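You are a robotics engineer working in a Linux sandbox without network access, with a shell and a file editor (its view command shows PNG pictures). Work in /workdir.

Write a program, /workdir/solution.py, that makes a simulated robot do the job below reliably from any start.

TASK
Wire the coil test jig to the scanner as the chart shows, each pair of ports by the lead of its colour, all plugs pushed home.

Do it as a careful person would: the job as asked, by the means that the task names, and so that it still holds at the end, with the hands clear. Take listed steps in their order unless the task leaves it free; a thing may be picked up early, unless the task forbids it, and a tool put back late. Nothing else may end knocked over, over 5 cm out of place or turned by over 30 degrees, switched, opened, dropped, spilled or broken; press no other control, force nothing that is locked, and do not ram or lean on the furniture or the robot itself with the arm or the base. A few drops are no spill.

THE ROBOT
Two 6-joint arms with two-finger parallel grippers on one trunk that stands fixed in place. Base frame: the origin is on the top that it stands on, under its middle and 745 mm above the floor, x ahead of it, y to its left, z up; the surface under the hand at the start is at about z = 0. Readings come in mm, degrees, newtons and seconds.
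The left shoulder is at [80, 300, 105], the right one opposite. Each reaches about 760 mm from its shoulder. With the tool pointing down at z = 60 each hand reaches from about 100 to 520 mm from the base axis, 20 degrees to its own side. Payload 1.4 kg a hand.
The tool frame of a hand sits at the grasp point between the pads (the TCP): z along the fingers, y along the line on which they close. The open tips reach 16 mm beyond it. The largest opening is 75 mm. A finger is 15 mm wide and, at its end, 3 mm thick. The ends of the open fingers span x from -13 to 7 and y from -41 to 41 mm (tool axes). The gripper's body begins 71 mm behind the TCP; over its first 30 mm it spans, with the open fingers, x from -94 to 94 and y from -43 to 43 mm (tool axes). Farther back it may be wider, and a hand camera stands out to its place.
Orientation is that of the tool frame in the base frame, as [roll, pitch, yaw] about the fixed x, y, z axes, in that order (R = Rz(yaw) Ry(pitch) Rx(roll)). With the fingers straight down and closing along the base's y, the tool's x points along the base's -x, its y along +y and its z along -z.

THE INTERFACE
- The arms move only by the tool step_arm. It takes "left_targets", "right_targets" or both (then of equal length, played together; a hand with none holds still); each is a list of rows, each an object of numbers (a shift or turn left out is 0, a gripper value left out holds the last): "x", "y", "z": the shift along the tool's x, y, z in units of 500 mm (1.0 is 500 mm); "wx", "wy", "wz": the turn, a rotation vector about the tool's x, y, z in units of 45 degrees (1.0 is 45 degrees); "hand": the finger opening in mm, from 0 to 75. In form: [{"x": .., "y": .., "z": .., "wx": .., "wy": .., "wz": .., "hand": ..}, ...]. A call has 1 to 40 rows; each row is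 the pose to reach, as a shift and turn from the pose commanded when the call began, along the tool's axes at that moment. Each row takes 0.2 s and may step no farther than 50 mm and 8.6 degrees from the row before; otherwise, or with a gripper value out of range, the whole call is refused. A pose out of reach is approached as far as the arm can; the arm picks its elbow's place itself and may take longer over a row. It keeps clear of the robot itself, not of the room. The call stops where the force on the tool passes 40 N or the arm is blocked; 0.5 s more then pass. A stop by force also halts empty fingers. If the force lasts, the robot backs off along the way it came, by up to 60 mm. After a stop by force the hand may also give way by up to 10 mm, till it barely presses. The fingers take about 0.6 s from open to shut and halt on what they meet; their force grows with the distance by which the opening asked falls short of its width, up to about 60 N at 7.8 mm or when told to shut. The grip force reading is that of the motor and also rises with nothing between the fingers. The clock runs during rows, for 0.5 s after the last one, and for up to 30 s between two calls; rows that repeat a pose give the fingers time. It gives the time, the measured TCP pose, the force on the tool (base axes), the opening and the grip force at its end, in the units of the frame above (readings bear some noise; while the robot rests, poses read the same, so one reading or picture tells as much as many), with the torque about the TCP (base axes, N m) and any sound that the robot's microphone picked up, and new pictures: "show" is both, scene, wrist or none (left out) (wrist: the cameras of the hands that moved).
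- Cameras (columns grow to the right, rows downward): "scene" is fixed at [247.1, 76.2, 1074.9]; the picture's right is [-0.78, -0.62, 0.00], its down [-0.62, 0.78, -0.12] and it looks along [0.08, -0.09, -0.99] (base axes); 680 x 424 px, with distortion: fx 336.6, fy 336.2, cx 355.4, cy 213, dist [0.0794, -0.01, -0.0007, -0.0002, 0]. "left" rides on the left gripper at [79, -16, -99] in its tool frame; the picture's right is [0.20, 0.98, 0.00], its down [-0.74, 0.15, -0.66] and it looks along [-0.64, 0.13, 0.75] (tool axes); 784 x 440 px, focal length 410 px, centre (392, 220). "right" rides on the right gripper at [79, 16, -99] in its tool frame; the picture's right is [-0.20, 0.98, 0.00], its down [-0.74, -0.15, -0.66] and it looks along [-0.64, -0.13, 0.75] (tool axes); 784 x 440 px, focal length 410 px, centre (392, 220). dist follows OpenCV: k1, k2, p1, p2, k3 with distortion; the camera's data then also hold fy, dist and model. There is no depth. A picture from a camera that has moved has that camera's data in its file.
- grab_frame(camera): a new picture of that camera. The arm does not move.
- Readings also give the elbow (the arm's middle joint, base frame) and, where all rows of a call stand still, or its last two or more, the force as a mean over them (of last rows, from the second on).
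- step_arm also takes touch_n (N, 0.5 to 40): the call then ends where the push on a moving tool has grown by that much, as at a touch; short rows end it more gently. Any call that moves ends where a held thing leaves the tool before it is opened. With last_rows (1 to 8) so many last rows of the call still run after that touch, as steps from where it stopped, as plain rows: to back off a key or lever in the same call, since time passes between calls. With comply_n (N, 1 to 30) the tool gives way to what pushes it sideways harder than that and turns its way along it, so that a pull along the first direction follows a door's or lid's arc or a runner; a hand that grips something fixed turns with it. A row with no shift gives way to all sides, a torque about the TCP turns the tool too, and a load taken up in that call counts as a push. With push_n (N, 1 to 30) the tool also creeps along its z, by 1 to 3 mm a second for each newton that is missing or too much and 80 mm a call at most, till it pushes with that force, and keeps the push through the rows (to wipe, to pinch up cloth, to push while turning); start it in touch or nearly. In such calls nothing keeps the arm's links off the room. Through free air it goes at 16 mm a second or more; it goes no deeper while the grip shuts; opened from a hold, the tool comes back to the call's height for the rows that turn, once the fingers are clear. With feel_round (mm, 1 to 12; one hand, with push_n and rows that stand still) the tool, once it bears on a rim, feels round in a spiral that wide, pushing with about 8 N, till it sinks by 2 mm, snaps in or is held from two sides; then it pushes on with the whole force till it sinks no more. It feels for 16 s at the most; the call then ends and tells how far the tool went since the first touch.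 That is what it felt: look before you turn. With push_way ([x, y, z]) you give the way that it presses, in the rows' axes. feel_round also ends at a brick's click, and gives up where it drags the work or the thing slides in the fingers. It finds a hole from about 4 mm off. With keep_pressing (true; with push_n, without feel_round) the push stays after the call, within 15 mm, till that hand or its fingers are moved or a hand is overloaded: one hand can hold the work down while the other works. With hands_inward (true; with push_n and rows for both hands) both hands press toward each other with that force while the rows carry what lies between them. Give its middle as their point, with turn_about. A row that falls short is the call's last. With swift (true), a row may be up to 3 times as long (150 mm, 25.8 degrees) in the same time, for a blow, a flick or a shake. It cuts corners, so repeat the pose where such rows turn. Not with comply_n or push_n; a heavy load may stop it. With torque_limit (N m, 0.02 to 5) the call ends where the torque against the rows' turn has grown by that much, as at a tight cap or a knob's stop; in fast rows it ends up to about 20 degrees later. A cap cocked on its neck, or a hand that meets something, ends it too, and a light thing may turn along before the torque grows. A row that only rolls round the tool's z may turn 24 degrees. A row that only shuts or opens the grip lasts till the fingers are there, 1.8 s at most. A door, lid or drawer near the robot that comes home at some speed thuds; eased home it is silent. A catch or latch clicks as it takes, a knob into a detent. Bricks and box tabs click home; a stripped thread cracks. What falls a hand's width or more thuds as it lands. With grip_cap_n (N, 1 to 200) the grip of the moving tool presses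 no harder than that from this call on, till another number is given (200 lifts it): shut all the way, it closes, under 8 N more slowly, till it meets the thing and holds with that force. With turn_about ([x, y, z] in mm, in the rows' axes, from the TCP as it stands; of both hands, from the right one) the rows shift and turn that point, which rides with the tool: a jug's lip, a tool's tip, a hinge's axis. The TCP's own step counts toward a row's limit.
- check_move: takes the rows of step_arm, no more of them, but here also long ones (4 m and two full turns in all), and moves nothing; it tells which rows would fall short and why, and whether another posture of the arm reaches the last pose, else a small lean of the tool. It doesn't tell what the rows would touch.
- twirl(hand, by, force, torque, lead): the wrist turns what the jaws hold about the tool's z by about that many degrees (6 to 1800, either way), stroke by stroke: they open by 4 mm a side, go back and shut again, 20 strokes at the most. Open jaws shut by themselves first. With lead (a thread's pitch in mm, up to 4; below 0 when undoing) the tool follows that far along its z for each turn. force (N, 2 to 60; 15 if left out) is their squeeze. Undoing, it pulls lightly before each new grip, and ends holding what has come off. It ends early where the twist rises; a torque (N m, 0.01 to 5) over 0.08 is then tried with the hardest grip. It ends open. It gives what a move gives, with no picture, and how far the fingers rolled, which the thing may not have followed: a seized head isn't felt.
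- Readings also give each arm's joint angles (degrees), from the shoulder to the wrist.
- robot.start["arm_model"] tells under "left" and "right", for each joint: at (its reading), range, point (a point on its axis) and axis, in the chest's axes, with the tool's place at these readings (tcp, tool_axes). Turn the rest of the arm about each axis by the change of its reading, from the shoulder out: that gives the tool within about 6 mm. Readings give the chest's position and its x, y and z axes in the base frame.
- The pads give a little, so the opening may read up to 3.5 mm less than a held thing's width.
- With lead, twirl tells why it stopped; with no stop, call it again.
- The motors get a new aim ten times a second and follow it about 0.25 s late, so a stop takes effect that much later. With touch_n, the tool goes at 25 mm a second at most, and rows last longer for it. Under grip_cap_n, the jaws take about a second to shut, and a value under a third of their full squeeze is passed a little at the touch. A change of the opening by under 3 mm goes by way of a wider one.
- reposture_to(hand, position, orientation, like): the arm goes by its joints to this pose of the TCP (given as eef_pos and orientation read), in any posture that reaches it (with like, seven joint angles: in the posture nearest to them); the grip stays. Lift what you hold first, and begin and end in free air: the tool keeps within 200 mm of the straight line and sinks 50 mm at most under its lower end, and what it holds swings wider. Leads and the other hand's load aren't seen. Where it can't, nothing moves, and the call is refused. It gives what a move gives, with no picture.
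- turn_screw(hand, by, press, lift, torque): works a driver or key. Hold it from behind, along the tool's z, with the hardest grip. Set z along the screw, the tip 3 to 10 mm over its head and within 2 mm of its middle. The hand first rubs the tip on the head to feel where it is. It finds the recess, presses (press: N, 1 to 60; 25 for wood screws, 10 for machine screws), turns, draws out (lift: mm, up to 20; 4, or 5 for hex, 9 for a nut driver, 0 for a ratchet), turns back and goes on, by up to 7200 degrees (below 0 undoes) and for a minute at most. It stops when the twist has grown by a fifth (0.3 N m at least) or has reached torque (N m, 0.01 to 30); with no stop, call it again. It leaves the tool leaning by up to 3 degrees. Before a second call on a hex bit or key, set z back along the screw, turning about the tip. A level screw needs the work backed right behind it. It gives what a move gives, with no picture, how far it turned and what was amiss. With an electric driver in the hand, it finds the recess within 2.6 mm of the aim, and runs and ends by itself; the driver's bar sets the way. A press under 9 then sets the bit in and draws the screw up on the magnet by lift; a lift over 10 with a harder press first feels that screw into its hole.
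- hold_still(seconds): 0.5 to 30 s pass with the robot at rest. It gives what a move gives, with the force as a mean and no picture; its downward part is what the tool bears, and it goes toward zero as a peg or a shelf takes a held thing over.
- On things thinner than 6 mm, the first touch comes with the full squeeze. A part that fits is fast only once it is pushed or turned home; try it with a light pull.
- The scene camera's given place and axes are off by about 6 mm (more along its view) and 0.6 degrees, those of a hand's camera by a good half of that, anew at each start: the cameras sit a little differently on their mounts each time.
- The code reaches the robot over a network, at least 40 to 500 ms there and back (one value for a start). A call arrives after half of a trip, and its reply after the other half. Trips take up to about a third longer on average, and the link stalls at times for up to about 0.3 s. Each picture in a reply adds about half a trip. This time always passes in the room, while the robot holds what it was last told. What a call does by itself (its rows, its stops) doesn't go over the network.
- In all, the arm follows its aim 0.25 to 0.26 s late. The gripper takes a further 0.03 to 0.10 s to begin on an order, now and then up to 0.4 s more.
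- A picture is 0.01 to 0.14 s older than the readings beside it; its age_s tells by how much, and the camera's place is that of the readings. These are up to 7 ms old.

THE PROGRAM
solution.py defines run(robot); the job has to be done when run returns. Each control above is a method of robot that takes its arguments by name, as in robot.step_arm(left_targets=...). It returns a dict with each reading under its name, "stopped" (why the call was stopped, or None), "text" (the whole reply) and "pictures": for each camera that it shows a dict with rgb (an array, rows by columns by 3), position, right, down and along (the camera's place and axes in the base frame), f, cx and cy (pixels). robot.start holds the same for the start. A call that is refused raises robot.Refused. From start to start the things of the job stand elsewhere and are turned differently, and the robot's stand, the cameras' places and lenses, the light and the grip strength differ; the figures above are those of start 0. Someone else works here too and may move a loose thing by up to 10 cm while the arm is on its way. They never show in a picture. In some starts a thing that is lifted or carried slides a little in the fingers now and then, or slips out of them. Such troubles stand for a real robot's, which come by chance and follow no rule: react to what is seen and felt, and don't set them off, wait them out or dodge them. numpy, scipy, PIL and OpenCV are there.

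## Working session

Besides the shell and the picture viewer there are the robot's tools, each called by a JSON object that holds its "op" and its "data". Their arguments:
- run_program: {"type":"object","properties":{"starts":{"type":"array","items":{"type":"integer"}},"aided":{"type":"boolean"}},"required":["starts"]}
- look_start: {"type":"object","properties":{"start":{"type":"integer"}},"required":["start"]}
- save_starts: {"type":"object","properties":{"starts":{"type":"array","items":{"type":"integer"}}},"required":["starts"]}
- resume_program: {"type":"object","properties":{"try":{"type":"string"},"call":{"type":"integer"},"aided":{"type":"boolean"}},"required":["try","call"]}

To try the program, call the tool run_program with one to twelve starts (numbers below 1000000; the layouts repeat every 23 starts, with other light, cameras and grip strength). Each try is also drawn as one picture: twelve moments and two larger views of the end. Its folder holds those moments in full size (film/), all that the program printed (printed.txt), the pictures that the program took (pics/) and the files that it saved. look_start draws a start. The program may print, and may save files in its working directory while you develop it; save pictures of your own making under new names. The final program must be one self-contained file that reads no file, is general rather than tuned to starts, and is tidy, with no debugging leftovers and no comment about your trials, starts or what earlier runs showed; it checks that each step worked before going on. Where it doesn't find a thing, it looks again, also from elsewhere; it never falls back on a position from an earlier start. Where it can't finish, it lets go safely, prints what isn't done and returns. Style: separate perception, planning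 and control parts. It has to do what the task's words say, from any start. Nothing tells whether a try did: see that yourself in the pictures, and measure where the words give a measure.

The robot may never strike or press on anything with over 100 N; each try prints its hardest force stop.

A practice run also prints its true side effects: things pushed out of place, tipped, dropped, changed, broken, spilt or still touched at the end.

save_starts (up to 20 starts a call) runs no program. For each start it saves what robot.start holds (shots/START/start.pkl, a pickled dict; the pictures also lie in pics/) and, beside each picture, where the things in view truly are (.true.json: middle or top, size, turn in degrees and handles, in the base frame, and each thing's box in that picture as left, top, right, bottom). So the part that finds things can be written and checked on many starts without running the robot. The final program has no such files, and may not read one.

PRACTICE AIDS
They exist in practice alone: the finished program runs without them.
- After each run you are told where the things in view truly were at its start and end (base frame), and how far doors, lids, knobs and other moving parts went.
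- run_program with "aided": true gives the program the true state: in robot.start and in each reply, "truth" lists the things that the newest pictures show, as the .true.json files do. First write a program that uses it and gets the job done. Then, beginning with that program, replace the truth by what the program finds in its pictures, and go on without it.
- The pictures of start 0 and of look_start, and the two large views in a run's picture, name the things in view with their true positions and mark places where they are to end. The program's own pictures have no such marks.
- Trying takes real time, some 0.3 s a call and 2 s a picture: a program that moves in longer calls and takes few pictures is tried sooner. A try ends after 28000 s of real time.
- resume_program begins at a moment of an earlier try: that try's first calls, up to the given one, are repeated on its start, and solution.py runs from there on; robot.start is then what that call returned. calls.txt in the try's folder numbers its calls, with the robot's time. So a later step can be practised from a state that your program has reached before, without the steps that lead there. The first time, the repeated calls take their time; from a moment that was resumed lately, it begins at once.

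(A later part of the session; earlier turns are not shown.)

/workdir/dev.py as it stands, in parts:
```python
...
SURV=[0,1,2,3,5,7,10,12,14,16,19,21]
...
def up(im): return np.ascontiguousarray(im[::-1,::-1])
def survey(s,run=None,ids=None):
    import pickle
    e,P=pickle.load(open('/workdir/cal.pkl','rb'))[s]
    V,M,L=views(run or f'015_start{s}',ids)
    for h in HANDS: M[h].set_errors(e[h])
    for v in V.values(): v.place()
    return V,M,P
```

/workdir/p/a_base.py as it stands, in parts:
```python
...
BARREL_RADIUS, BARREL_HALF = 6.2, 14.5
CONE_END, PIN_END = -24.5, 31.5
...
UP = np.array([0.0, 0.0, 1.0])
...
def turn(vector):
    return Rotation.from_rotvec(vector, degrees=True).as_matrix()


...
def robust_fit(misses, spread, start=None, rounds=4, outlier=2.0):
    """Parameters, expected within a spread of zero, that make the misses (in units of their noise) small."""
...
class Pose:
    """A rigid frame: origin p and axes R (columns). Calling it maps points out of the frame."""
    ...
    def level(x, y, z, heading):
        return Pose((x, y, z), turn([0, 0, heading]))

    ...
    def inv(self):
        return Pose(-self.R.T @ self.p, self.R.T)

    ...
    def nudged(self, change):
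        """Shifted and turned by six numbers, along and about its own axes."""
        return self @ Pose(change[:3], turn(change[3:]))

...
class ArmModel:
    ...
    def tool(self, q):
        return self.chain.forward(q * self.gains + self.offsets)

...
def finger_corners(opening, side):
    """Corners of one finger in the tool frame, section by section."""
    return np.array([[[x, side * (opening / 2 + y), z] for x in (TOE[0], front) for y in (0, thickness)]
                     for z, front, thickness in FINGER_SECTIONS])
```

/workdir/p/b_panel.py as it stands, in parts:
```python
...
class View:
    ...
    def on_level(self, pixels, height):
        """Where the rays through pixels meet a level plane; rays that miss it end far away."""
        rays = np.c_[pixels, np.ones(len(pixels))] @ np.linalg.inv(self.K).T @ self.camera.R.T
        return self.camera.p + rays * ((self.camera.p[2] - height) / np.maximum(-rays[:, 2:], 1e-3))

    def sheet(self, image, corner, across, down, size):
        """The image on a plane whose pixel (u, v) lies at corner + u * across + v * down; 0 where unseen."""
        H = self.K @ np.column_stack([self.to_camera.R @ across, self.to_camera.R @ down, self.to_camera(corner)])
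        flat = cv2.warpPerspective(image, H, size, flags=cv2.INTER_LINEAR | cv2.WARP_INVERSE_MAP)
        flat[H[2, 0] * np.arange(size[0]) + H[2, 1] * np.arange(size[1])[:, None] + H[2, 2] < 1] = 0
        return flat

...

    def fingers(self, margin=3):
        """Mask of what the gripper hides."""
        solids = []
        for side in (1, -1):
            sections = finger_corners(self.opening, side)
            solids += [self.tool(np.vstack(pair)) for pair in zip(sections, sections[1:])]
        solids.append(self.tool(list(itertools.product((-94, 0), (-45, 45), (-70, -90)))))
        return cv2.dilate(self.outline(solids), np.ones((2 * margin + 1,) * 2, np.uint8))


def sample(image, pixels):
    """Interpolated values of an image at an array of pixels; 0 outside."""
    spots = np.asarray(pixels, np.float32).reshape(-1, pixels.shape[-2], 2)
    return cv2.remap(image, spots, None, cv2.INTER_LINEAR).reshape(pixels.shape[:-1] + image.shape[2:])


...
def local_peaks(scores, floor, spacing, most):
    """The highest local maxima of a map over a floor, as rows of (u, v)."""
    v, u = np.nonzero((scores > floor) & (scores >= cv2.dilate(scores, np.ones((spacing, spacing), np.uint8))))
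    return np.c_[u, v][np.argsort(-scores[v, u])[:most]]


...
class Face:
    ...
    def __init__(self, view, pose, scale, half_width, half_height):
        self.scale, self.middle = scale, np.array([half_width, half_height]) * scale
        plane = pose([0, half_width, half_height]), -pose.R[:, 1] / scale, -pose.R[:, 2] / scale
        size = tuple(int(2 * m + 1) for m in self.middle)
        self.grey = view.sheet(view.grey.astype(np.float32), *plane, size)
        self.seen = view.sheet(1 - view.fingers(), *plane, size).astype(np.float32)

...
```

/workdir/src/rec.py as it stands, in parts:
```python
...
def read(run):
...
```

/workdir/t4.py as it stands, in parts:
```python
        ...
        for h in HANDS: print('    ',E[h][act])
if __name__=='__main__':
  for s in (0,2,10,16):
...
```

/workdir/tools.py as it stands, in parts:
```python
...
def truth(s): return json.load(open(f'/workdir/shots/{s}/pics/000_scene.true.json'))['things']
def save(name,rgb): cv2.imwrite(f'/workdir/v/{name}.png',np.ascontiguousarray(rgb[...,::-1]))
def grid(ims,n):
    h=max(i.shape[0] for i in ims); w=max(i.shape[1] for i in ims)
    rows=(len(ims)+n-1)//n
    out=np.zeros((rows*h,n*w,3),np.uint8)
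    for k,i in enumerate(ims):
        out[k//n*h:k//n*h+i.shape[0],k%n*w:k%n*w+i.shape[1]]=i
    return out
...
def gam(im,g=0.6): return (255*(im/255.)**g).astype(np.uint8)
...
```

```bash
cd /workdir; cat > p/c_plugs.py <<'E'
from b_panel import *


# ---------------------------------------------------------------------------------------------
# Perception: plugs and cables
# ---------------------------------------------------------------------------------------------

HUES = {"red": (-25, 11), "orange": (11, 34), "yellow": (34, 70), "green": (90, 175), "blue": (195, 248), "purple": (248, 310)}
COLOURS = (*HUES, "black")


def colour_masks(view):
    """For each lead's colour, the pixels that have it."""
    rgb = cv2.GaussianBlur(view.rgb, (0, 0), 0.6).astype(np.float32) / np.percentile(view.grey, 85)
    hue, saturation, value = cv2.split(cv2.cvtColor(rgb, cv2.COLOR_RGB2HSV))
    vivid = (saturation > 0.33) & (saturation * value > 0.09)
    masks = {name: vivid & ((hue - low) % 360 < high - low) for name, (low, high) in HUES.items()}
    masks["black"] = ~vivid & (value < 0.48)
    return {name: mask.astype(np.uint8) for name, mask in masks.items()}


def plug_points(centres, axes, eye, layout):
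    """Points of plugs as seen from an eye. Rows of the layout: along the axis, across it, and away from the eye."""
    centres, axes = np.atleast_2d(centres, axes)
    across = np.cross(axes, centres - eye)
    across /= np.linalg.norm(across, axis=1, keepdims=True)
    away = np.cross(across, axes) * np.sign(np.sum(axes * (centres - eye), axis=1, keepdims=True))
    return centres[:, None] + layout @ np.stack([axes, across, away], axis=1)


def plug_rim(grow):
    """Layout of the outline of a plug's barrel, grown by a margin, in order round it."""
    radius, half = BARREL_RADIUS + grow, BARREL_HALF + grow
    side = [[s, radius, 0] for s in np.linspace(-12, 12, 9)]
    front = [[half, radius * np.cos(a), radius * np.sin(a)] for a in np.radians([40, 65, 90, 115, 140])]
    return np.array(side + front + list(np.array(side)[::-1] * [1, -1, 1]))


def plug_solid(plug, grow=0.0):
    """Corners of a box round a plug, without its pin."""
    radius = BARREL_RADIUS + grow
    return plug(list(itertools.product((CONE_END - grow, BARREL_HALF + grow), (-radius, radius), (-radius, radius))))


PLUG_INSIDE = np.array([[s, t, 0] for s in np.linspace(-12.5, 12.5, 8) for t in (-4.6, -2, 2, 4.6)] + [[s, 0, 0] for s in range(-16, -32, -2)])
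PLUG_OUTSIDE = np.vstack([plug_rim(2.0), [[s, 0, 0] for s in (21, 24, 27, 30)], [[s, t, 0] for s in (-22, -25, -28) for t in (-6.5, 6.5)]])


def plug_scores(view, mask, seen, centres, axes):
    """How well plugs fill a colour's mask and stand free in it, from 0 to 1."""
    shares = []
    for layout in (PLUG_INSIDE, PLUG_OUTSIDE):
        pixels = view.pixels(plug_points(centres, axes, view.camera.p, layout))
        weights = sample(seen, pixels)
        shares.append(((sample(mask, pixels) * weights).sum(axis=1) + 0.4 * (1 - weights).sum(axis=1)) / len(layout))
    return shares[0] - shares[1]


def find_edges(view, mask, seen, points, outer, reach):
    """Where a mask ends between points and the outside: which were found, their pixels and the outward directions."""
    pixels = view.pixels(points)
    normals = view.pixels(outer) - pixels
    normals /= np.linalg.norm(normals, axis=1, keepdims=True) + 1e-9
    steps = np.arange(-reach - 3, reach + 3.1, 0.5)
    lines = pixels[:, None] + steps[:, None] * normals[:, None]
    inside, visible = sample(mask, lines), sample(seen, lines)
    drop = cv2.filter2D(inside, -1, np.float32([[1] * 5 + [0] + [-1] * 5]) / 5)
    drop *= (cv2.erode(visible, np.ones((1, 7))) > 0.99) * (np.abs(steps) <= reach) * (1 - 0.15 * np.abs(steps) / reach)
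    slope = np.sum(np.gradient(sample(view.rgb.astype(np.float32), lines), axis=1) ** 2, axis=2)
    weights = slope ** 1.5 * (np.abs(steps - steps[drop.argmax(axis=1), None]) <= 1.5) + 1e-9
    return drop.max(axis=1) > 0.5, pixels + (weights @ steps / weights.sum(axis=1))[:, None] * normals, normals


def fit_plug(view, mask, seen, guess, spread, reaches=(3.0, 1.5, 1.0)):
    """A plug's pose that fits its outline, within a spread (along its axes, and about them) of a guess,
    and the share of the outline that was found."""
    shoulders = np.array([[-BARREL_HALF, t * 0.85 * BARREL_RADIUS, -0.53 * BARREL_RADIUS] for t in (-1, 1)])
    rim = np.vstack([plug_rim(0), shoulders])
    outer = rim + np.vstack([np.tile([0, 1, 0], (9, 1)), plug_rim(1)[9:14] - plug_rim(0)[9:14], np.tile([0, -1, 0], (9, 1)), shoulders * [0.07, 0.08, 0.16]])
    outline = lambda plug, layout: plug_points(plug.p, plug.R[:, 0], view.camera.p, layout)[0]
    scale = view.K[0, 0] / view.to_camera(guess.p)[2]
    change = np.zeros(6)
    for reach in reaches:
        plug = guess.nudged(change)
        found, pixels, normals = find_edges(view, mask, seen, outline(plug, rim), outline(plug, outer), max(reach * scale, 1.5))
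        misses = lambda x: np.sum((view.pixels(outline(guess.nudged(x), rim)) - pixels) * normals, axis=1)[found] / 0.5
        change = robust_fit(misses, spread, change, rounds=1)
    return guess.nudged(change), np.sum(np.abs(misses(change)) < max(2.0, 1.0 * scale)) / len(rim)


def find_plugs(view, mask, seen, allowed):
    """Plugs of one colour that lie on the table, best first, each with a score from 0 to 1."""
    rows, columns = np.mgrid[:mask.shape[0]:8, :mask.shape[1]:8]
    depths = view.to_camera(view.on_level(np.c_[columns.ravel(), rows.ravel()], BARREL_RADIUS))[:, 2].reshape(rows.shape)
    solid = cv2.morphologyEx(mask & seen, cv2.MORPH_CLOSE, np.ones((3, 3), np.uint8))
    thickness = cv2.distanceTransform(solid, cv2.DIST_L2, 5) * cv2.resize(depths, mask.shape[::-1]) / view.K[0, 0]
    spots = view.on_level(local_peaks(thickness.astype(np.float32), 3.3, 5, 3000), BARREL_RADIUS)
    mask, seen = mask.astype(np.float32), seen.astype(np.float32)
    headings, slides = (grid.ravel() for grid in np.meshgrid(np.arange(0, 360, 12), np.arange(-12, 13, 3)))
    axes = turn(np.outer(headings, UP))[:, :, 0]
    tried, plugs = [], []
    for spot in spots[allowed(spots)]:
        if len(tried) < 60 and all(np.linalg.norm(spot - other) > 6 for other in tried):
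            tried.append(spot)
            centres = spot + slides[:, None] * axes
            scores = plug_scores(view, mask, seen, centres, axes)
            best = scores.argmax()
            if scores[best] > 0.45:
                plugs.append((Pose.level(*centres[best], headings[best]), scores[best]))
    fitted = []
    for plug, _ in distinct(plugs)[:5]:
        plug, share = fit_plug(view, mask, seen, plug, [4, 3, 0.5, 0.1, 2, 10])
        fitted.append((plug, (2 * plug_scores(view, mask, seen, plug.p, plug.R[:, 0])[0] + share) / 3))
    return distinct(fitted)


def distinct(plugs, apart=11.0):
    """The best of those scored plugs that would overlap, best first."""
    kept = []
    for plug, score in sorted(plugs, key=lambda item: -item[1]):
        if all(np.linalg.norm(other.inv()(plug.p) / [2.3, 1, 3]) > apart for other, _ in kept):
            kept.append((plug, score))
    return kept
E
cat > t10.py <<'E'
from dev import *
from c_plugs import *
import time
ims=[]
def draw(im,v,p,sc,col=(255,0,255)):
    cv2.polylines(im,[np.round(v.pixels(plug_points(p.p,p.R[:,0],v.camera.p,plug_rim(0))[0])*8).astype(np.int32)],False,col,1,cv2.LINE_AA,3)
if __name__=='__main__':
  for s in SURV:
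    V,M,P=survey(s,ids=(0,1,2,3)); T=[t for t in truth(s) if 'plug' in t['name']]
    for k in ((1,'left'),(1,'right'),(2,'left'),(2,'right'),(3,'left')):
        v=V[k]; t=time.time(); C=colour_masks(v); seen=1-v.fingers(); im=v.rgb.copy(); o=[]; txt=[]
        allowed=lambda p:(p[:,0]>50)&(p[:,0]<440)&(abs(p[:,1])<450)
        for c in COLOURS:
            for p,sc in find_plugs(v,C[c],seen,allowed):
                if sc<.4: continue
                draw(im,v,p,sc); txt.append((v.pixels(p.p),f'{sc:.2f}'[1:]))
                e=min([np.subtract(p([3.5,0,0]),t['centre'])[:2] for t in T if c in t['name']] or [np.zeros(2)*np.nan],key=np.linalg.norm)
                o.append(f'{c[:3]}{sc*100:.0f}({np.linalg.norm(e):.0f})')
        if k[0]==1: print(s,k[0],k[1][0],'%.1f'%(time.time()-t),' '.join(o))
        im=up(im)
        for px,tx in txt: cv2.putText(im,tx,(int(783-px[0])-8,int(439-px[1])+25),0,.4,(0,0,0),1)
        if s in (10,21) and k[0]<3: ims.append(im)
  save('a',grid(ims,2))
E
export OMP_NUM_THREADS=1; python t10.py
```

```text
Traceback (most recent call last):
  File "/workdir/t10.py", line 11, in <module>
    v=V[k]; t=time.time(); C=colour_masks(v); seen=1-v.fingers(); im=v.rgb.copy(); o=[]; txt=[]
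                             ~~~~~~~~~~~~^^^
  File "/workdir/p/c_plugs.py", line 15, in colour_masks
    hue, saturation, value = cv2.split(cv2.cvtColor(rgb, cv2.COLOR_RGB2HSV))
                                       ~~~~~~~~~~~~^^^^^^^^^^^^^^^^^^^^^^^^
cv2.error: OpenCV(4.12.0) /io/opencv/modules/imgproc/src/color.simd_helpers.hpp:94: error: (-2:Unspecified error) in function 'cv::impl::{anonymous}::CvtHelper<VScn, VDcn, VDepth, sizePolicy>::CvtHelper(cv::InputArray, cv::OutputArray, int) [with VScn = cv::impl::{anonymous}::Set<3, 4>; VDcn = cv::impl::{anonymous}::Set<3>; VDepth = cv::impl::{anonymous}::Set<0, 5>; cv::impl::{anonymous}::SizePolicy sizePolicy = cv::impl::<unnamed>::NONE; cv::InputArray = const cv::_InputArray&; cv::OutputArray = const cv::_OutputArray&]'
> Unsupported depth of input image:
>     'VDepth::contains(depth)'
> where
>     'depth' is 6 (CV_64F)
```

View /workdir/v/a.png

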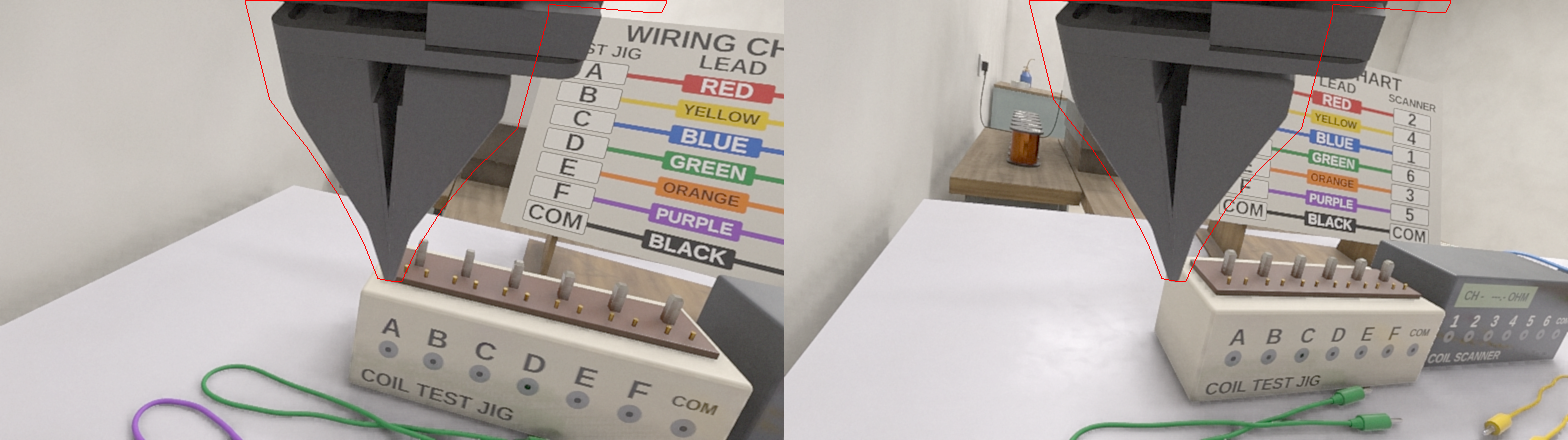

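```bash
cd /workdir; sed -i 's|/ np.percentile(view.grey, 85)|/ np.float32(np.percentile(view.grey, 85))|' p/c_plugs.py; export OMP_NUM_THREADS=1; python t10.py
```

```text
0 1 l 0.2 red86(5) red71(8) ora84(4) ora84(4) yel87(3) yel85(2) gre82(8) gre80(7) pur83(nan) bla81(nan) bla72(nan) bla52(nan) bla48(nan) bla44(nan)
0 1 r 0.2 red83(3) red83(9) ora87(7) ora85(8) yel84(6) yel80(10) gre51(19) pur53(nan) pur41(nan) bla72(nan) bla55(nan) bla53(nan)
1 1 l 0.2 red86(13) red46(27) ora80(10) ora80(9) yel86(10) yel83(10) gre86(10) gre83(10) pur86(nan) pur86(nan) bla86(nan) bla76(nan) bla51(nan) bla49(nan)
1 1 r 0.1 red84(10) red83(9) ora86(11) ora81(11) yel81(11) yel66(9) gre73(14) pur81(nan) pur45(nan) bla87(nan) bla87(nan) bla48(nan)
2 1 l 0.2 red41(22) ora87(27) yel80(13) yel42(26) gre83(15) gre74(16) gre49(73) pur86(nan) pur85(nan) bla47(nan) bla46(nan) bla41(nan)
2 1 r 0.2 red85(16) red85(15) ora83(19) ora59(19) yel83(14) yel82(13) gre79(19) pur85(nan) pur63(nan) pur47(nan) bla63(nan) bla57(nan) bla56(nan) bla54(nan) bla50(nan)
3 1 l 0.1 red87(13) red83(13) red42(235) yel81(7) yel78(8) gre86(8) gre85(8) blu86(10) blu82(8) pur87(nan) pur84(nan) bla79(nan) bla52(nan) bla42(nan)
3 1 r 0.1 red87(5) red84(6) yel86(7) yel85(7) gre59(14) gre50(17) blu89(11) blu81(13) pur76(nan) pur46(nan) bla74(nan) bla50(nan) bla46(nan) bla44(nan)
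5 1 l 0.1 red86(12) red85(11) ora84(8) ora49(10) yel85(18) yel78(19) gre86(12) gre69(7) pur85(nan) pur84(nan) bla77(nan) bla51(nan) bla51(nan)
5 1 r 0.1 red85(9) red78(8) ora87(5) ora85(6) yel83(9) yel81(11) gre68(5) gre55(3) pur63(nan) bla81(nan) bla59(nan) bla51(nan) bla44(nan)
7 1 l 0.1 red85(nan) red84(nan) ora82(5) ora74(9) yel77(21) yel59(31) gre80(3) gre77(4) pur82(nan) pur81(nan) bla82(nan) bla68(nan) bla53(nan)
7 1 r 0.2 red86(nan) red85(nan) ora84(1) ora84(7) yel93(4) yel92(4) gre87(4) gre85(3) pur69(nan) pur66(nan) bla82(nan) bla76(nan) bla50(nan)
10 1 l 0.2 red83(23) ora80(10) yel85(20) yel79(18) gre86(15) gre69(11) blu85(13) blu83(14) pur73(nan) pur41(nan) bla63(nan) bla57(nan) bla53(nan)
10 1 r 0.2 red87(12) red86(11) yel85(9) yel83(9) gre42(19) blu85(12) blu83(13) pur82(nan) bla50(nan) bla44(nan) bla43(nan)
12 1 l 0.2 red85(9) red85(10) ora85(9) ora84(11) yel79(8) yel65(25) gre86(11) gre85(11) blu69(15) blu42(21) pur88(nan) pur86(nan) bla87(nan) bla53(nan) bla50(nan) bla49(nan)
12 1 r 0.1 red80(9) red78(9) ora83(10) ora79(13) yel83(8) yel47(14) gre76(10) gre44(21) blu83(8) pur78(nan) pur62(nan) bla57(nan) bla56(nan) bla53(nan)
14 1 l 0.2 red87(1) red85(5) red60(114) red46(54) ora77(9) ora77(1) yel87(4) yel85(8) yel47(86) gre88(3) gre88(4) blu85(3) pur84(nan) pur80(nan) bla83(nan) bla82(nan) bla54(nan) bla53(nan) bla52(nan)
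14 1 r 0.2 red85(6) red82(7) red65(114) yel83(1) yel78(3) yel70(96) yel51(29) gre62(18) gre46(21) blu68(22) blu67(23) blu43(217) pur66(nan) pur48(nan) bla81(nan) bla78(nan) bla51(nan) bla50(nan) bla44(nan)
16 1 l 0.2 red89(7) red87(9) ora86(8) ora85(7) yel86(10) yel85(9) gre87(9) gre81(6) blu69(12) pur64(nan) bla63(nan) bla53(nan) bla51(nan) bla49(nan) bla49(nan)
16 1 r 0.2 red87(2) red84(2) ora87(5) ora73(6) yel84(7) yel41(17) pur75(nan) pur58(nan) bla86(nan) bla75(nan) bla54(nan) bla53(nan) bla42(nan)
19 1 l 0.2 red50(29) ora84(10) ora55(12) yel87(14) yel79(15) yel40(114) gre86(11) gre86(12) blu87(13) blu85(15) pur87(nan) pur85(nan) bla82(nan) bla79(nan) bla53(nan) bla50(nan)
19 1 r 0.1 red59(14) ora88(14) yel85(12) yel83(13) yel50(106) yel50(70) gre92(10) gre85(9) blu89(13) blu87(14) pur82(nan) pur64(nan) bla54(nan) bla52(nan)
21 1 l 0.1 red84(16) red83(17) ora79(13) ora58(17) yel78(16) yel78(13) gre82(14) gre60(15) pur86(nan) pur84(nan) bla86(nan) bla85(nan) bla52(nan) bla52(nan) bla44(nan)
21 1 r 0.2 red85(12) red84(11) ora84(16) yel92(10) yel88(12) gre82(17) gre78(18) blu82(14) blu77(14) pur84(nan) pur79(nan) bla55(nan) bla54(nan) bla48(nan) bla42(nan)
```

View /workdir/v/a.png

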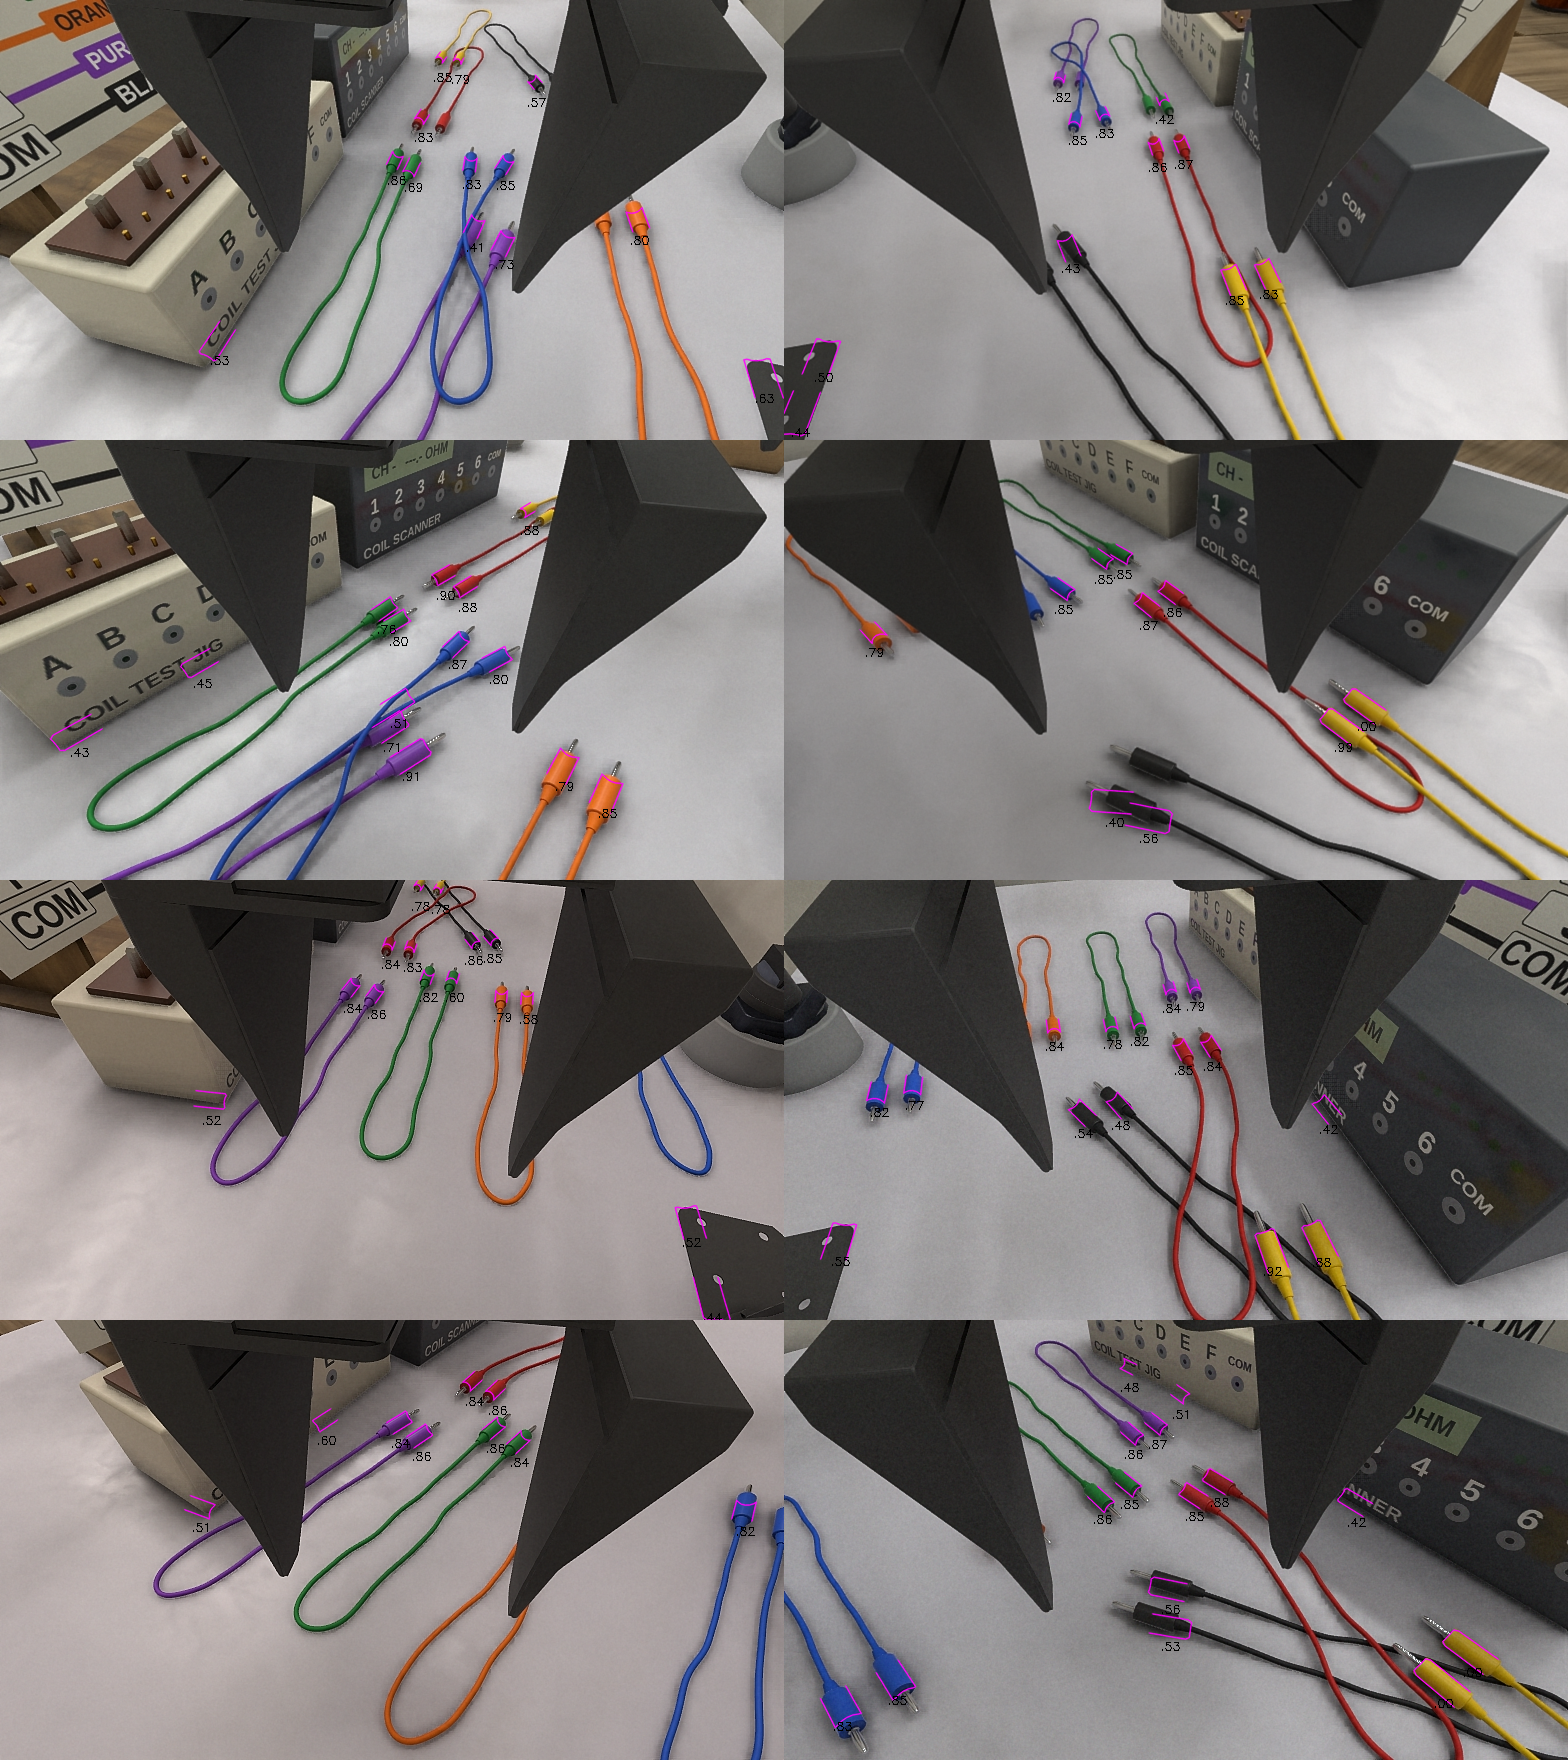

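```bash
cd /workdir; python - <<'E'
s=open('p/c_plugs.py').read()
s=s.replace("away = np.cross(across, axes) * np.sign(np.sum(axes * (centres - eye), axis=1, keepdims=True))","bulge = np.cross(axes, across) * np.sign(np.sum(axes * (centres - eye), axis=1, keepdims=True))")
s=s.replace("np.stack([axes, across, away], axis=1)","np.stack([axes, across, bulge], axis=1)")
s=s.replace("along the axis, across it, and away from the eye.","along the axis, across it, and to where the front end bulges.")
s=s.replace("value < 0.48","value < 0.36")
open('p/c_plugs.py','w').write(s)
E
cat > t11.py <<'E'
from dev import *
from c_plugs import *
from t10 import draw
ims=[]
for s in SURV:
    V,M,P=survey(s,ids=(1,2,3))
    for k in ((1,'left'),(2,'right'),(3,'right')):
        v=V[k]; C=colour_masks(v); seen=1-v.fingers(); 
        allowed=lambda p:(p[:,0]>110)&(p[:,0]<410)&(abs(p[:,1])<450)
        f=find_plugs(v,C['black'],seen,allowed)
        if not f: continue
        im=gam(v.rgb,.7).copy(); c=v.pixels(f[0][0].p)
        cs,_=cv2.findContours(C['black'],cv2.RETR_LIST,cv2.CHAIN_APPROX_NONE); cv2.drawContours(im,cs,-1,(0,200,0),1)
        for p,sc in f: draw(im,v,p,sc)
        im=cv2.resize(up(cv2.getRectSubPix(im,(130,110),tuple(c))),None,fx=1.5,fy=1.5)
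        cv2.putText(im,f'{s} '+' '.join(f'{sc:.2f}'[1:] for p,sc in f),(2,12),0,.45,(0,0,255),1); ims.append(im)
save('a',grid(ims,8))
E
export OMP_NUM_THREADS=1; python t11.py; python t10.py | cut -c1-170 | head -8; python t11.py
```

```text
0 1 l 0.1 red94(0) red91(1) ora98(4) ora97(5) yel95(1) yel94(2) yel58(52) gre95(5) gre94(4) pur94(nan) bla81(nan) bla75(nan) bla60(nan)
0 1 r 0.1 red96(4) red96(2) ora97(4) ora96(4) yel98(3) yel98(4) yel41(58) gre88(6) gre87(5) pur53(nan) pur52(nan) bla65(nan) bla60(nan)
1 1 l 0.1 red97(10) red96(10) ora95(9) ora95(9) yel95(10) yel94(10) gre98(9) gre97(9) pur98(nan) pur97(nan) bla91(nan) bla81(nan) bla59(nan)
1 1 r 0.1 red96(9) red96(9) ora99(9) ora98(10) yel97(9) yel70(10) gre89(8) gre85(8) pur92(nan) pur87(nan) bla100(nan) bla98(nan) bla60(nan)
2 1 l 0.2 red88(36) red83(44) ora94(30) yel98(20) yel92(32) gre97(15) gre91(14) gre56(79) pur98(nan) pur97(nan) pur43(nan) bla70(nan) bla66(nan) bla56(nan) bla56(nan)
2 1 r 0.2 red98(14) red97(14) ora99(16) ora74(17) yel98(15) yel97(14) gre94(20) gre83(18) gre58(87) pur96(nan) pur95(nan) pur62(nan) bla98(nan) bla59(nan) bla49(nan) bla4
3 1 l 0.1 red95(10) red90(10) red42(227) yel95(11) yel77(15) gre94(7) gre93(7) blu95(8) blu93(8) pur98(nan) pur98(nan) bla74(nan) bla59(nan) bla41(nan)
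3 1 r 0.1 red96(6) red96(6) yel97(8) yel97(7) gre89(4) gre80(5) blu99(8) blu97(7) pur97(nan) pur92(nan) bla96(nan) bla56(nan)
```

View /workdir/v/a.png

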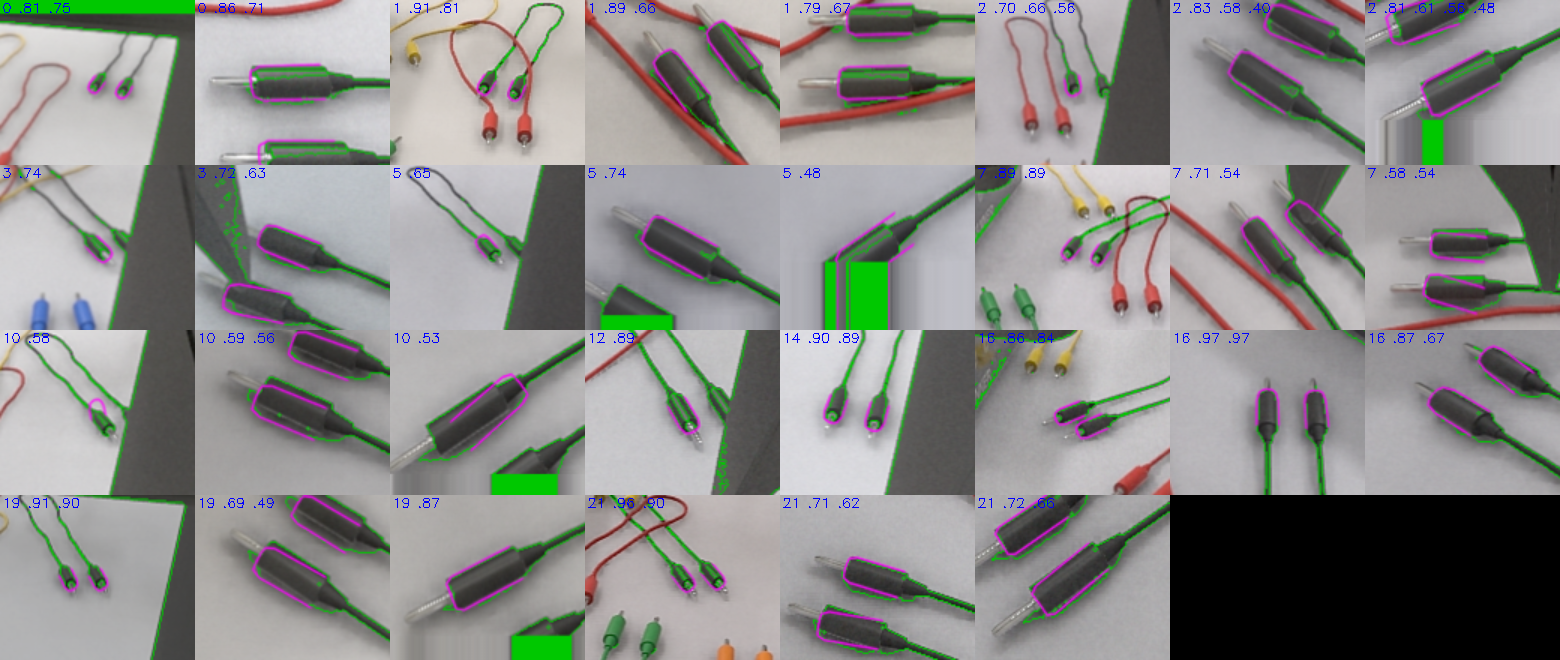

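```bash
cd /workdir; cat > t12.py <<'E'
from dev import *
from c_plugs import *
ims=[]
for s,k in ((10,(3,'right')),(10,(2,'right')),(21,(3,'right')),(0,(2,'right')),(7,(3,'right')),(16,(2,'right'))):
    V,M,P=survey(s,ids=(1,2,3))
    v=V[k]; C=colour_masks(v); seen=1-v.fingers(); 
    f=find_plugs(v,C['black'],seen,lambda p:(p[:,0]>110)&(p[:,0]<410)&(abs(p[:,1])<450))
    p=f[0][0]; w=np.percentile(v.grey,85); c=v.pixels(p.p)
    im=np.clip(v.rgb/w,0,1)**.5*255
    ims.append(cv2.resize(up(cv2.getRectSubPix(im.astype(np.uint8),(130,90),tuple(c))),None,fx=4,fy=4,interpolation=cv2.INTER_CUBIC))
    pts=plug_points(p.p,p.R[:,0],v.camera.p,np.array([[a,t,0] for t in np.arange(-12,12.1,1) for a in (-6,-3,0,3,6)]))
    print(s,(sample(v.grey.astype(np.float32),v.pixels(pts)).reshape(-1,5).mean(1)/w*100).round().astype(int))
save('a',grid(ims,3))
E
export OMP_NUM_THREADS=1; python t12.py
```

```text
10 [63 60 56 51 46 38 30 24 24 18 12 12 13 13 16 21 27 30 29 23 31 55 68 68 71]
10 [54 54 53 26 19 22 24 26 22 19 17 17 17 16 20 29 18 24 31 38 44 52 60 65 69]
21 [69 71 70 68 68 64 21 22 30 30 29 24 19 17 17 16 16 21 30 29 37 44 52 60 70]Traceback (most recent call last):
  File "/workdir/t12.py", line 8, in <module>
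    p=f[0][0]; w=np.percentile(v.grey,85); c=v.pixels(p.p)
      ~^^^
IndexError: list index out of range
```

View /workdir/v/a.png

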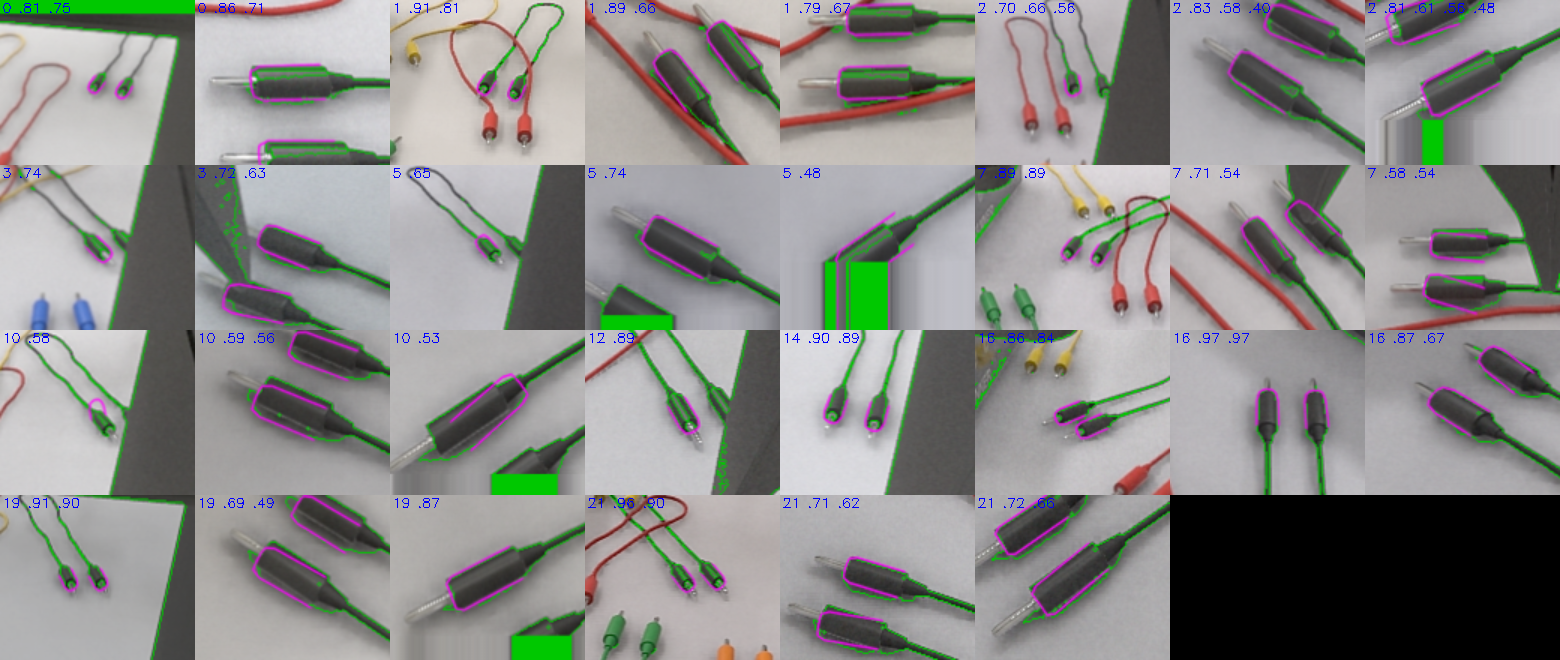

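```bash
cd /workdir; python - <<'E'
s=open('p/c_plugs.py').read()
a=s.index('def colour_masks'); b=s.index('def plug_points')
s=s[:a]+'''def colour_masks(view):
    """For each lead's colour, how surely each pixel has it, from 0 to 1."""
    white = np.float32(np.percentile(view.grey, 85))
    hue, saturation, value = cv2.split(cv2.cvtColor(cv2.GaussianBlur(view.rgb, (0, 0), 0.5) / white, cv2.COLOR_RGB2HSV))
    vivid = np.clip((saturation - 0.25) / 0.2, 0, 1) * np.clip((saturation * value - 0.06) / 0.06, 0, 1)
    masks = {name: vivid * ((hue - low) % 360 < high - low) for name, (low, high) in HUES.items()}
    around = cv2.blur(cv2.dilate(cv2.medianBlur(view.grey, 9), np.ones((45, 45), np.uint8)), (25, 25)) / white
    masks["black"] = (1 - vivid) * np.clip((0.6 - value / np.maximum(around, 0.6)) / 0.22, 0, 1)
    return masks


'''+s[b:]
s=s.replace("cv2.morphologyEx(mask & seen, cv2.MORPH_CLOSE","cv2.morphologyEx((mask * seen > 0.5).astype(np.uint8), cv2.MORPH_CLOSE")
s=s.replace("    mask, seen = mask.astype(np.float32), seen.astype(np.float32)\n","")
open('p/c_plugs.py','w').write(s)
s=open('p/b_panel.py').read()
a=s.index('    def fingers'); b=s.index('def sample')
s=s[:a]+'''    def unhidden(self, solids=(), margin=3):
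        """1 where neither the gripper nor one of some further solids hides the picture, else 0."""
        solids = [*solids, self.tool(list(itertools.product((-94, 0), (-45, 45), (-70, -90))))]
        for side in (1, -1):
            sections = finger_corners(self.opening, side)
            solids += [self.tool(np.vstack(pair)) for pair in zip(sections, sections[1:])]
        return 1 - cv2.dilate(self.outline(solids), np.ones((2 * margin + 1,) * 2, np.uint8)).astype(np.float32)


'''+s[b:]
s=s.replace("view.sheet(1 - view.fingers(), *plane, size).astype(np.float32)","view.sheet(view.unhidden(), *plane, size)")
open('p/b_panel.py','w').write(s)
E
sed -i 's/1-v.fingers()/v.unhidden()/' t10.py t11.py t12.py; sed -i "s/findContours(C\['black'\]/findContours((C['black']>.5).astype(np.uint8)/" t11.py; export OMP_NUM_THREADS=1;python t10.py | cut -c1-170 | head -6; python t11.py
```

```text
0 1 l 0.2 red89(2) red87(2) ora98(4) ora97(5) yel95(1) yel93(2) yel63(58) gre93(5) gre91(4) pur92(nan) bla88(nan) bla81(nan) bla61(nan)
0 1 r 0.2 red97(4) red96(2) ora95(4) ora95(4) yel99(3) yel97(4) yel40(61) gre86(5) gre84(5) pur54(nan) bla70(nan) bla63(nan) bla53(nan) bla51(nan)
1 1 l 0.2 red95(10) red95(9) ora95(9) ora94(9) yel92(10) yel90(10) gre97(9) gre96(9) pur97(nan) pur97(nan) bla92(nan) bla86(nan) bla53(nan) bla49(nan) bla45(nan)
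1 1 r 0.2 red96(9) red96(9) ora98(9) ora97(10) yel95(9) yel70(13) gre85(9) gre83(8) pur90(nan) pur84(nan) bla96(nan) bla94(nan) bla58(nan) bla49(nan)
2 1 l 0.2 red84(37) red79(46) ora93(30) yel96(20) yel90(34) gre95(15) gre87(14) gre43(81) pur97(nan) pur96(nan) bla79(nan) bla60(nan) bla57(nan)
2 1 r 0.2 red98(14) red97(14) ora99(16) ora74(16) yel98(15) yel97(14) gre87(17) gre82(17) gre62(92) pur95(nan) pur93(nan) pur44(nan) bla78(nan) bla62(nan) bla58(nan) bla5
```

View /workdir/v/a.png

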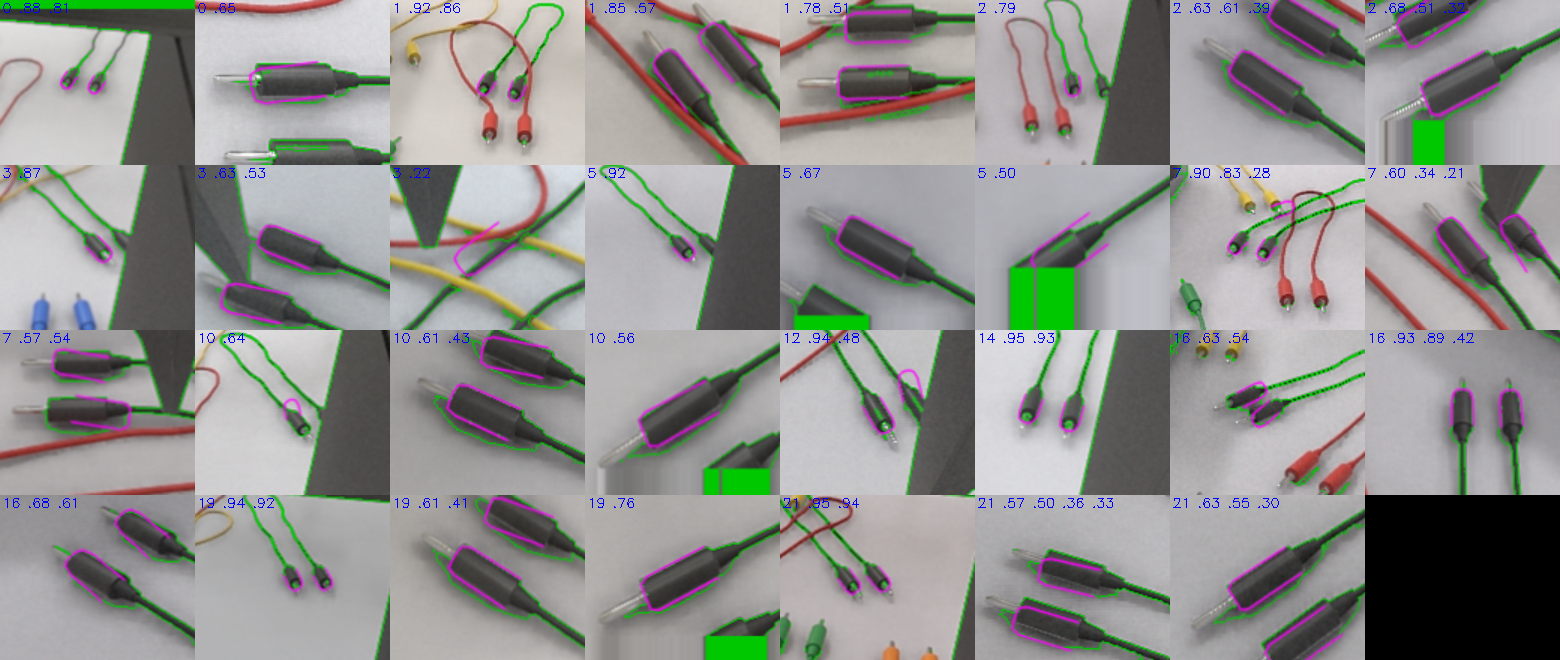

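```bash
cd /workdir; python - <<'E'
s=open('p/c_plugs.py').read()
a=s.index('PLUG_INSIDE ='); b=s.index('def find_edges')
s=s[:a]+'''PLUG_BODY = np.array([[s, t, 0] for s in np.linspace(-13, 13, 8) for t in (-4.8, -2, 2, 4.8)])
PLUG_TAIL = np.array([[s, t, 0] for s in (-17, -19.5) for t in (-2.6, 0, 2.6)] + [[s, 0, 0] for s in range(-22, -42, -3)])
PLUG_NECK = np.array([[s, t, 0] for s in (-22, -26, -30) for t in (-7, 7)])


def plug_scores(view, mask, seen, centres, axes):
    """How well plugs fill a colour's mask, stand free in it and have their cable behind them, from 0 to 1."""
    def values(layout):
        pixels = view.pixels(plug_points(centres, axes, view.camera.p, layout))
        weights = sample(seen, pixels)
        return sample(mask, pixels) * weights + 0.4 * (1 - weights)

    near, far = values(np.vstack([plug_rim(1.8), PLUG_NECK])), values(np.vstack([plug_rim(4.5), PLUG_NECK]))
    around = np.mean(0.25 * near + 0.75 * np.minimum(near, far), axis=1)
    direction = values(PLUG_TAIL).mean(axis=1) - values(PLUG_TAIL * [-1, 1, 1]).mean(axis=1)
    return 0.8 * (values(PLUG_BODY).mean(axis=1) - around) + 0.25 * direction


'''+s[b:]
s=s.replace("(2 * plug_scores(view, mask, seen, plug.p, plug.R[:, 0])[0] + share) / 3","0.8 * plug_scores(view, mask, seen, plug.p, plug.R[:, 0])[0] + 0.2 * share")
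open('p/c_plugs.py','w').write(s)
E
export OMP_NUM_THREADS=1;python t10.py | cut -c1-170 | head -6; python t11.py
```

```text
0 1 l 0.2 red89(2) red85(2) ora93(4) ora92(5) yel92(1) yel90(1) yel66(56) gre85(5) gre82(4) pur85(nan) bla89(nan) bla77(nan) bla66(nan)
0 1 r 0.2 red92(4) red92(2) ora96(4) ora95(4) yel95(3) yel93(4) yel43(61) gre84(5) gre83(5) pur57(nan) pur55(nan) bla69(nan) bla66(nan) bla65(nan) bla44(nan)
1 1 l 0.2 red96(10) red96(9) ora91(9) ora91(9) yel92(10) yel86(10) gre91(9) gre89(9) pur93(nan) pur93(nan) bla89(nan) bla78(nan) bla59(nan) bla55(nan) bla50(nan)
1 1 r 0.2 red92(9) red92(9) ora96(10) ora95(9) yel94(9) yel63(9) gre86(9) gre84(9) pur85(nan) pur82(nan) bla93(nan) bla93(nan) bla64(nan) bla44(nan)
2 1 l 0.2 red80(40) red76(47) ora89(30) yel93(20) yel90(34) gre90(15) gre79(14) gre53(76) pur93(nan) pur92(nan) pur43(nan) bla69(nan) bla62(nan) bla59(nan)
2 1 r 0.2 red93(14) red93(14) ora96(16) ora76(16) yel93(15) yel93(14) gre89(17) gre82(17) gre60(87) pur96(nan) pur92(nan) pur49(nan) bla84(nan) bla70(nan) bla64(nan) bla6
```

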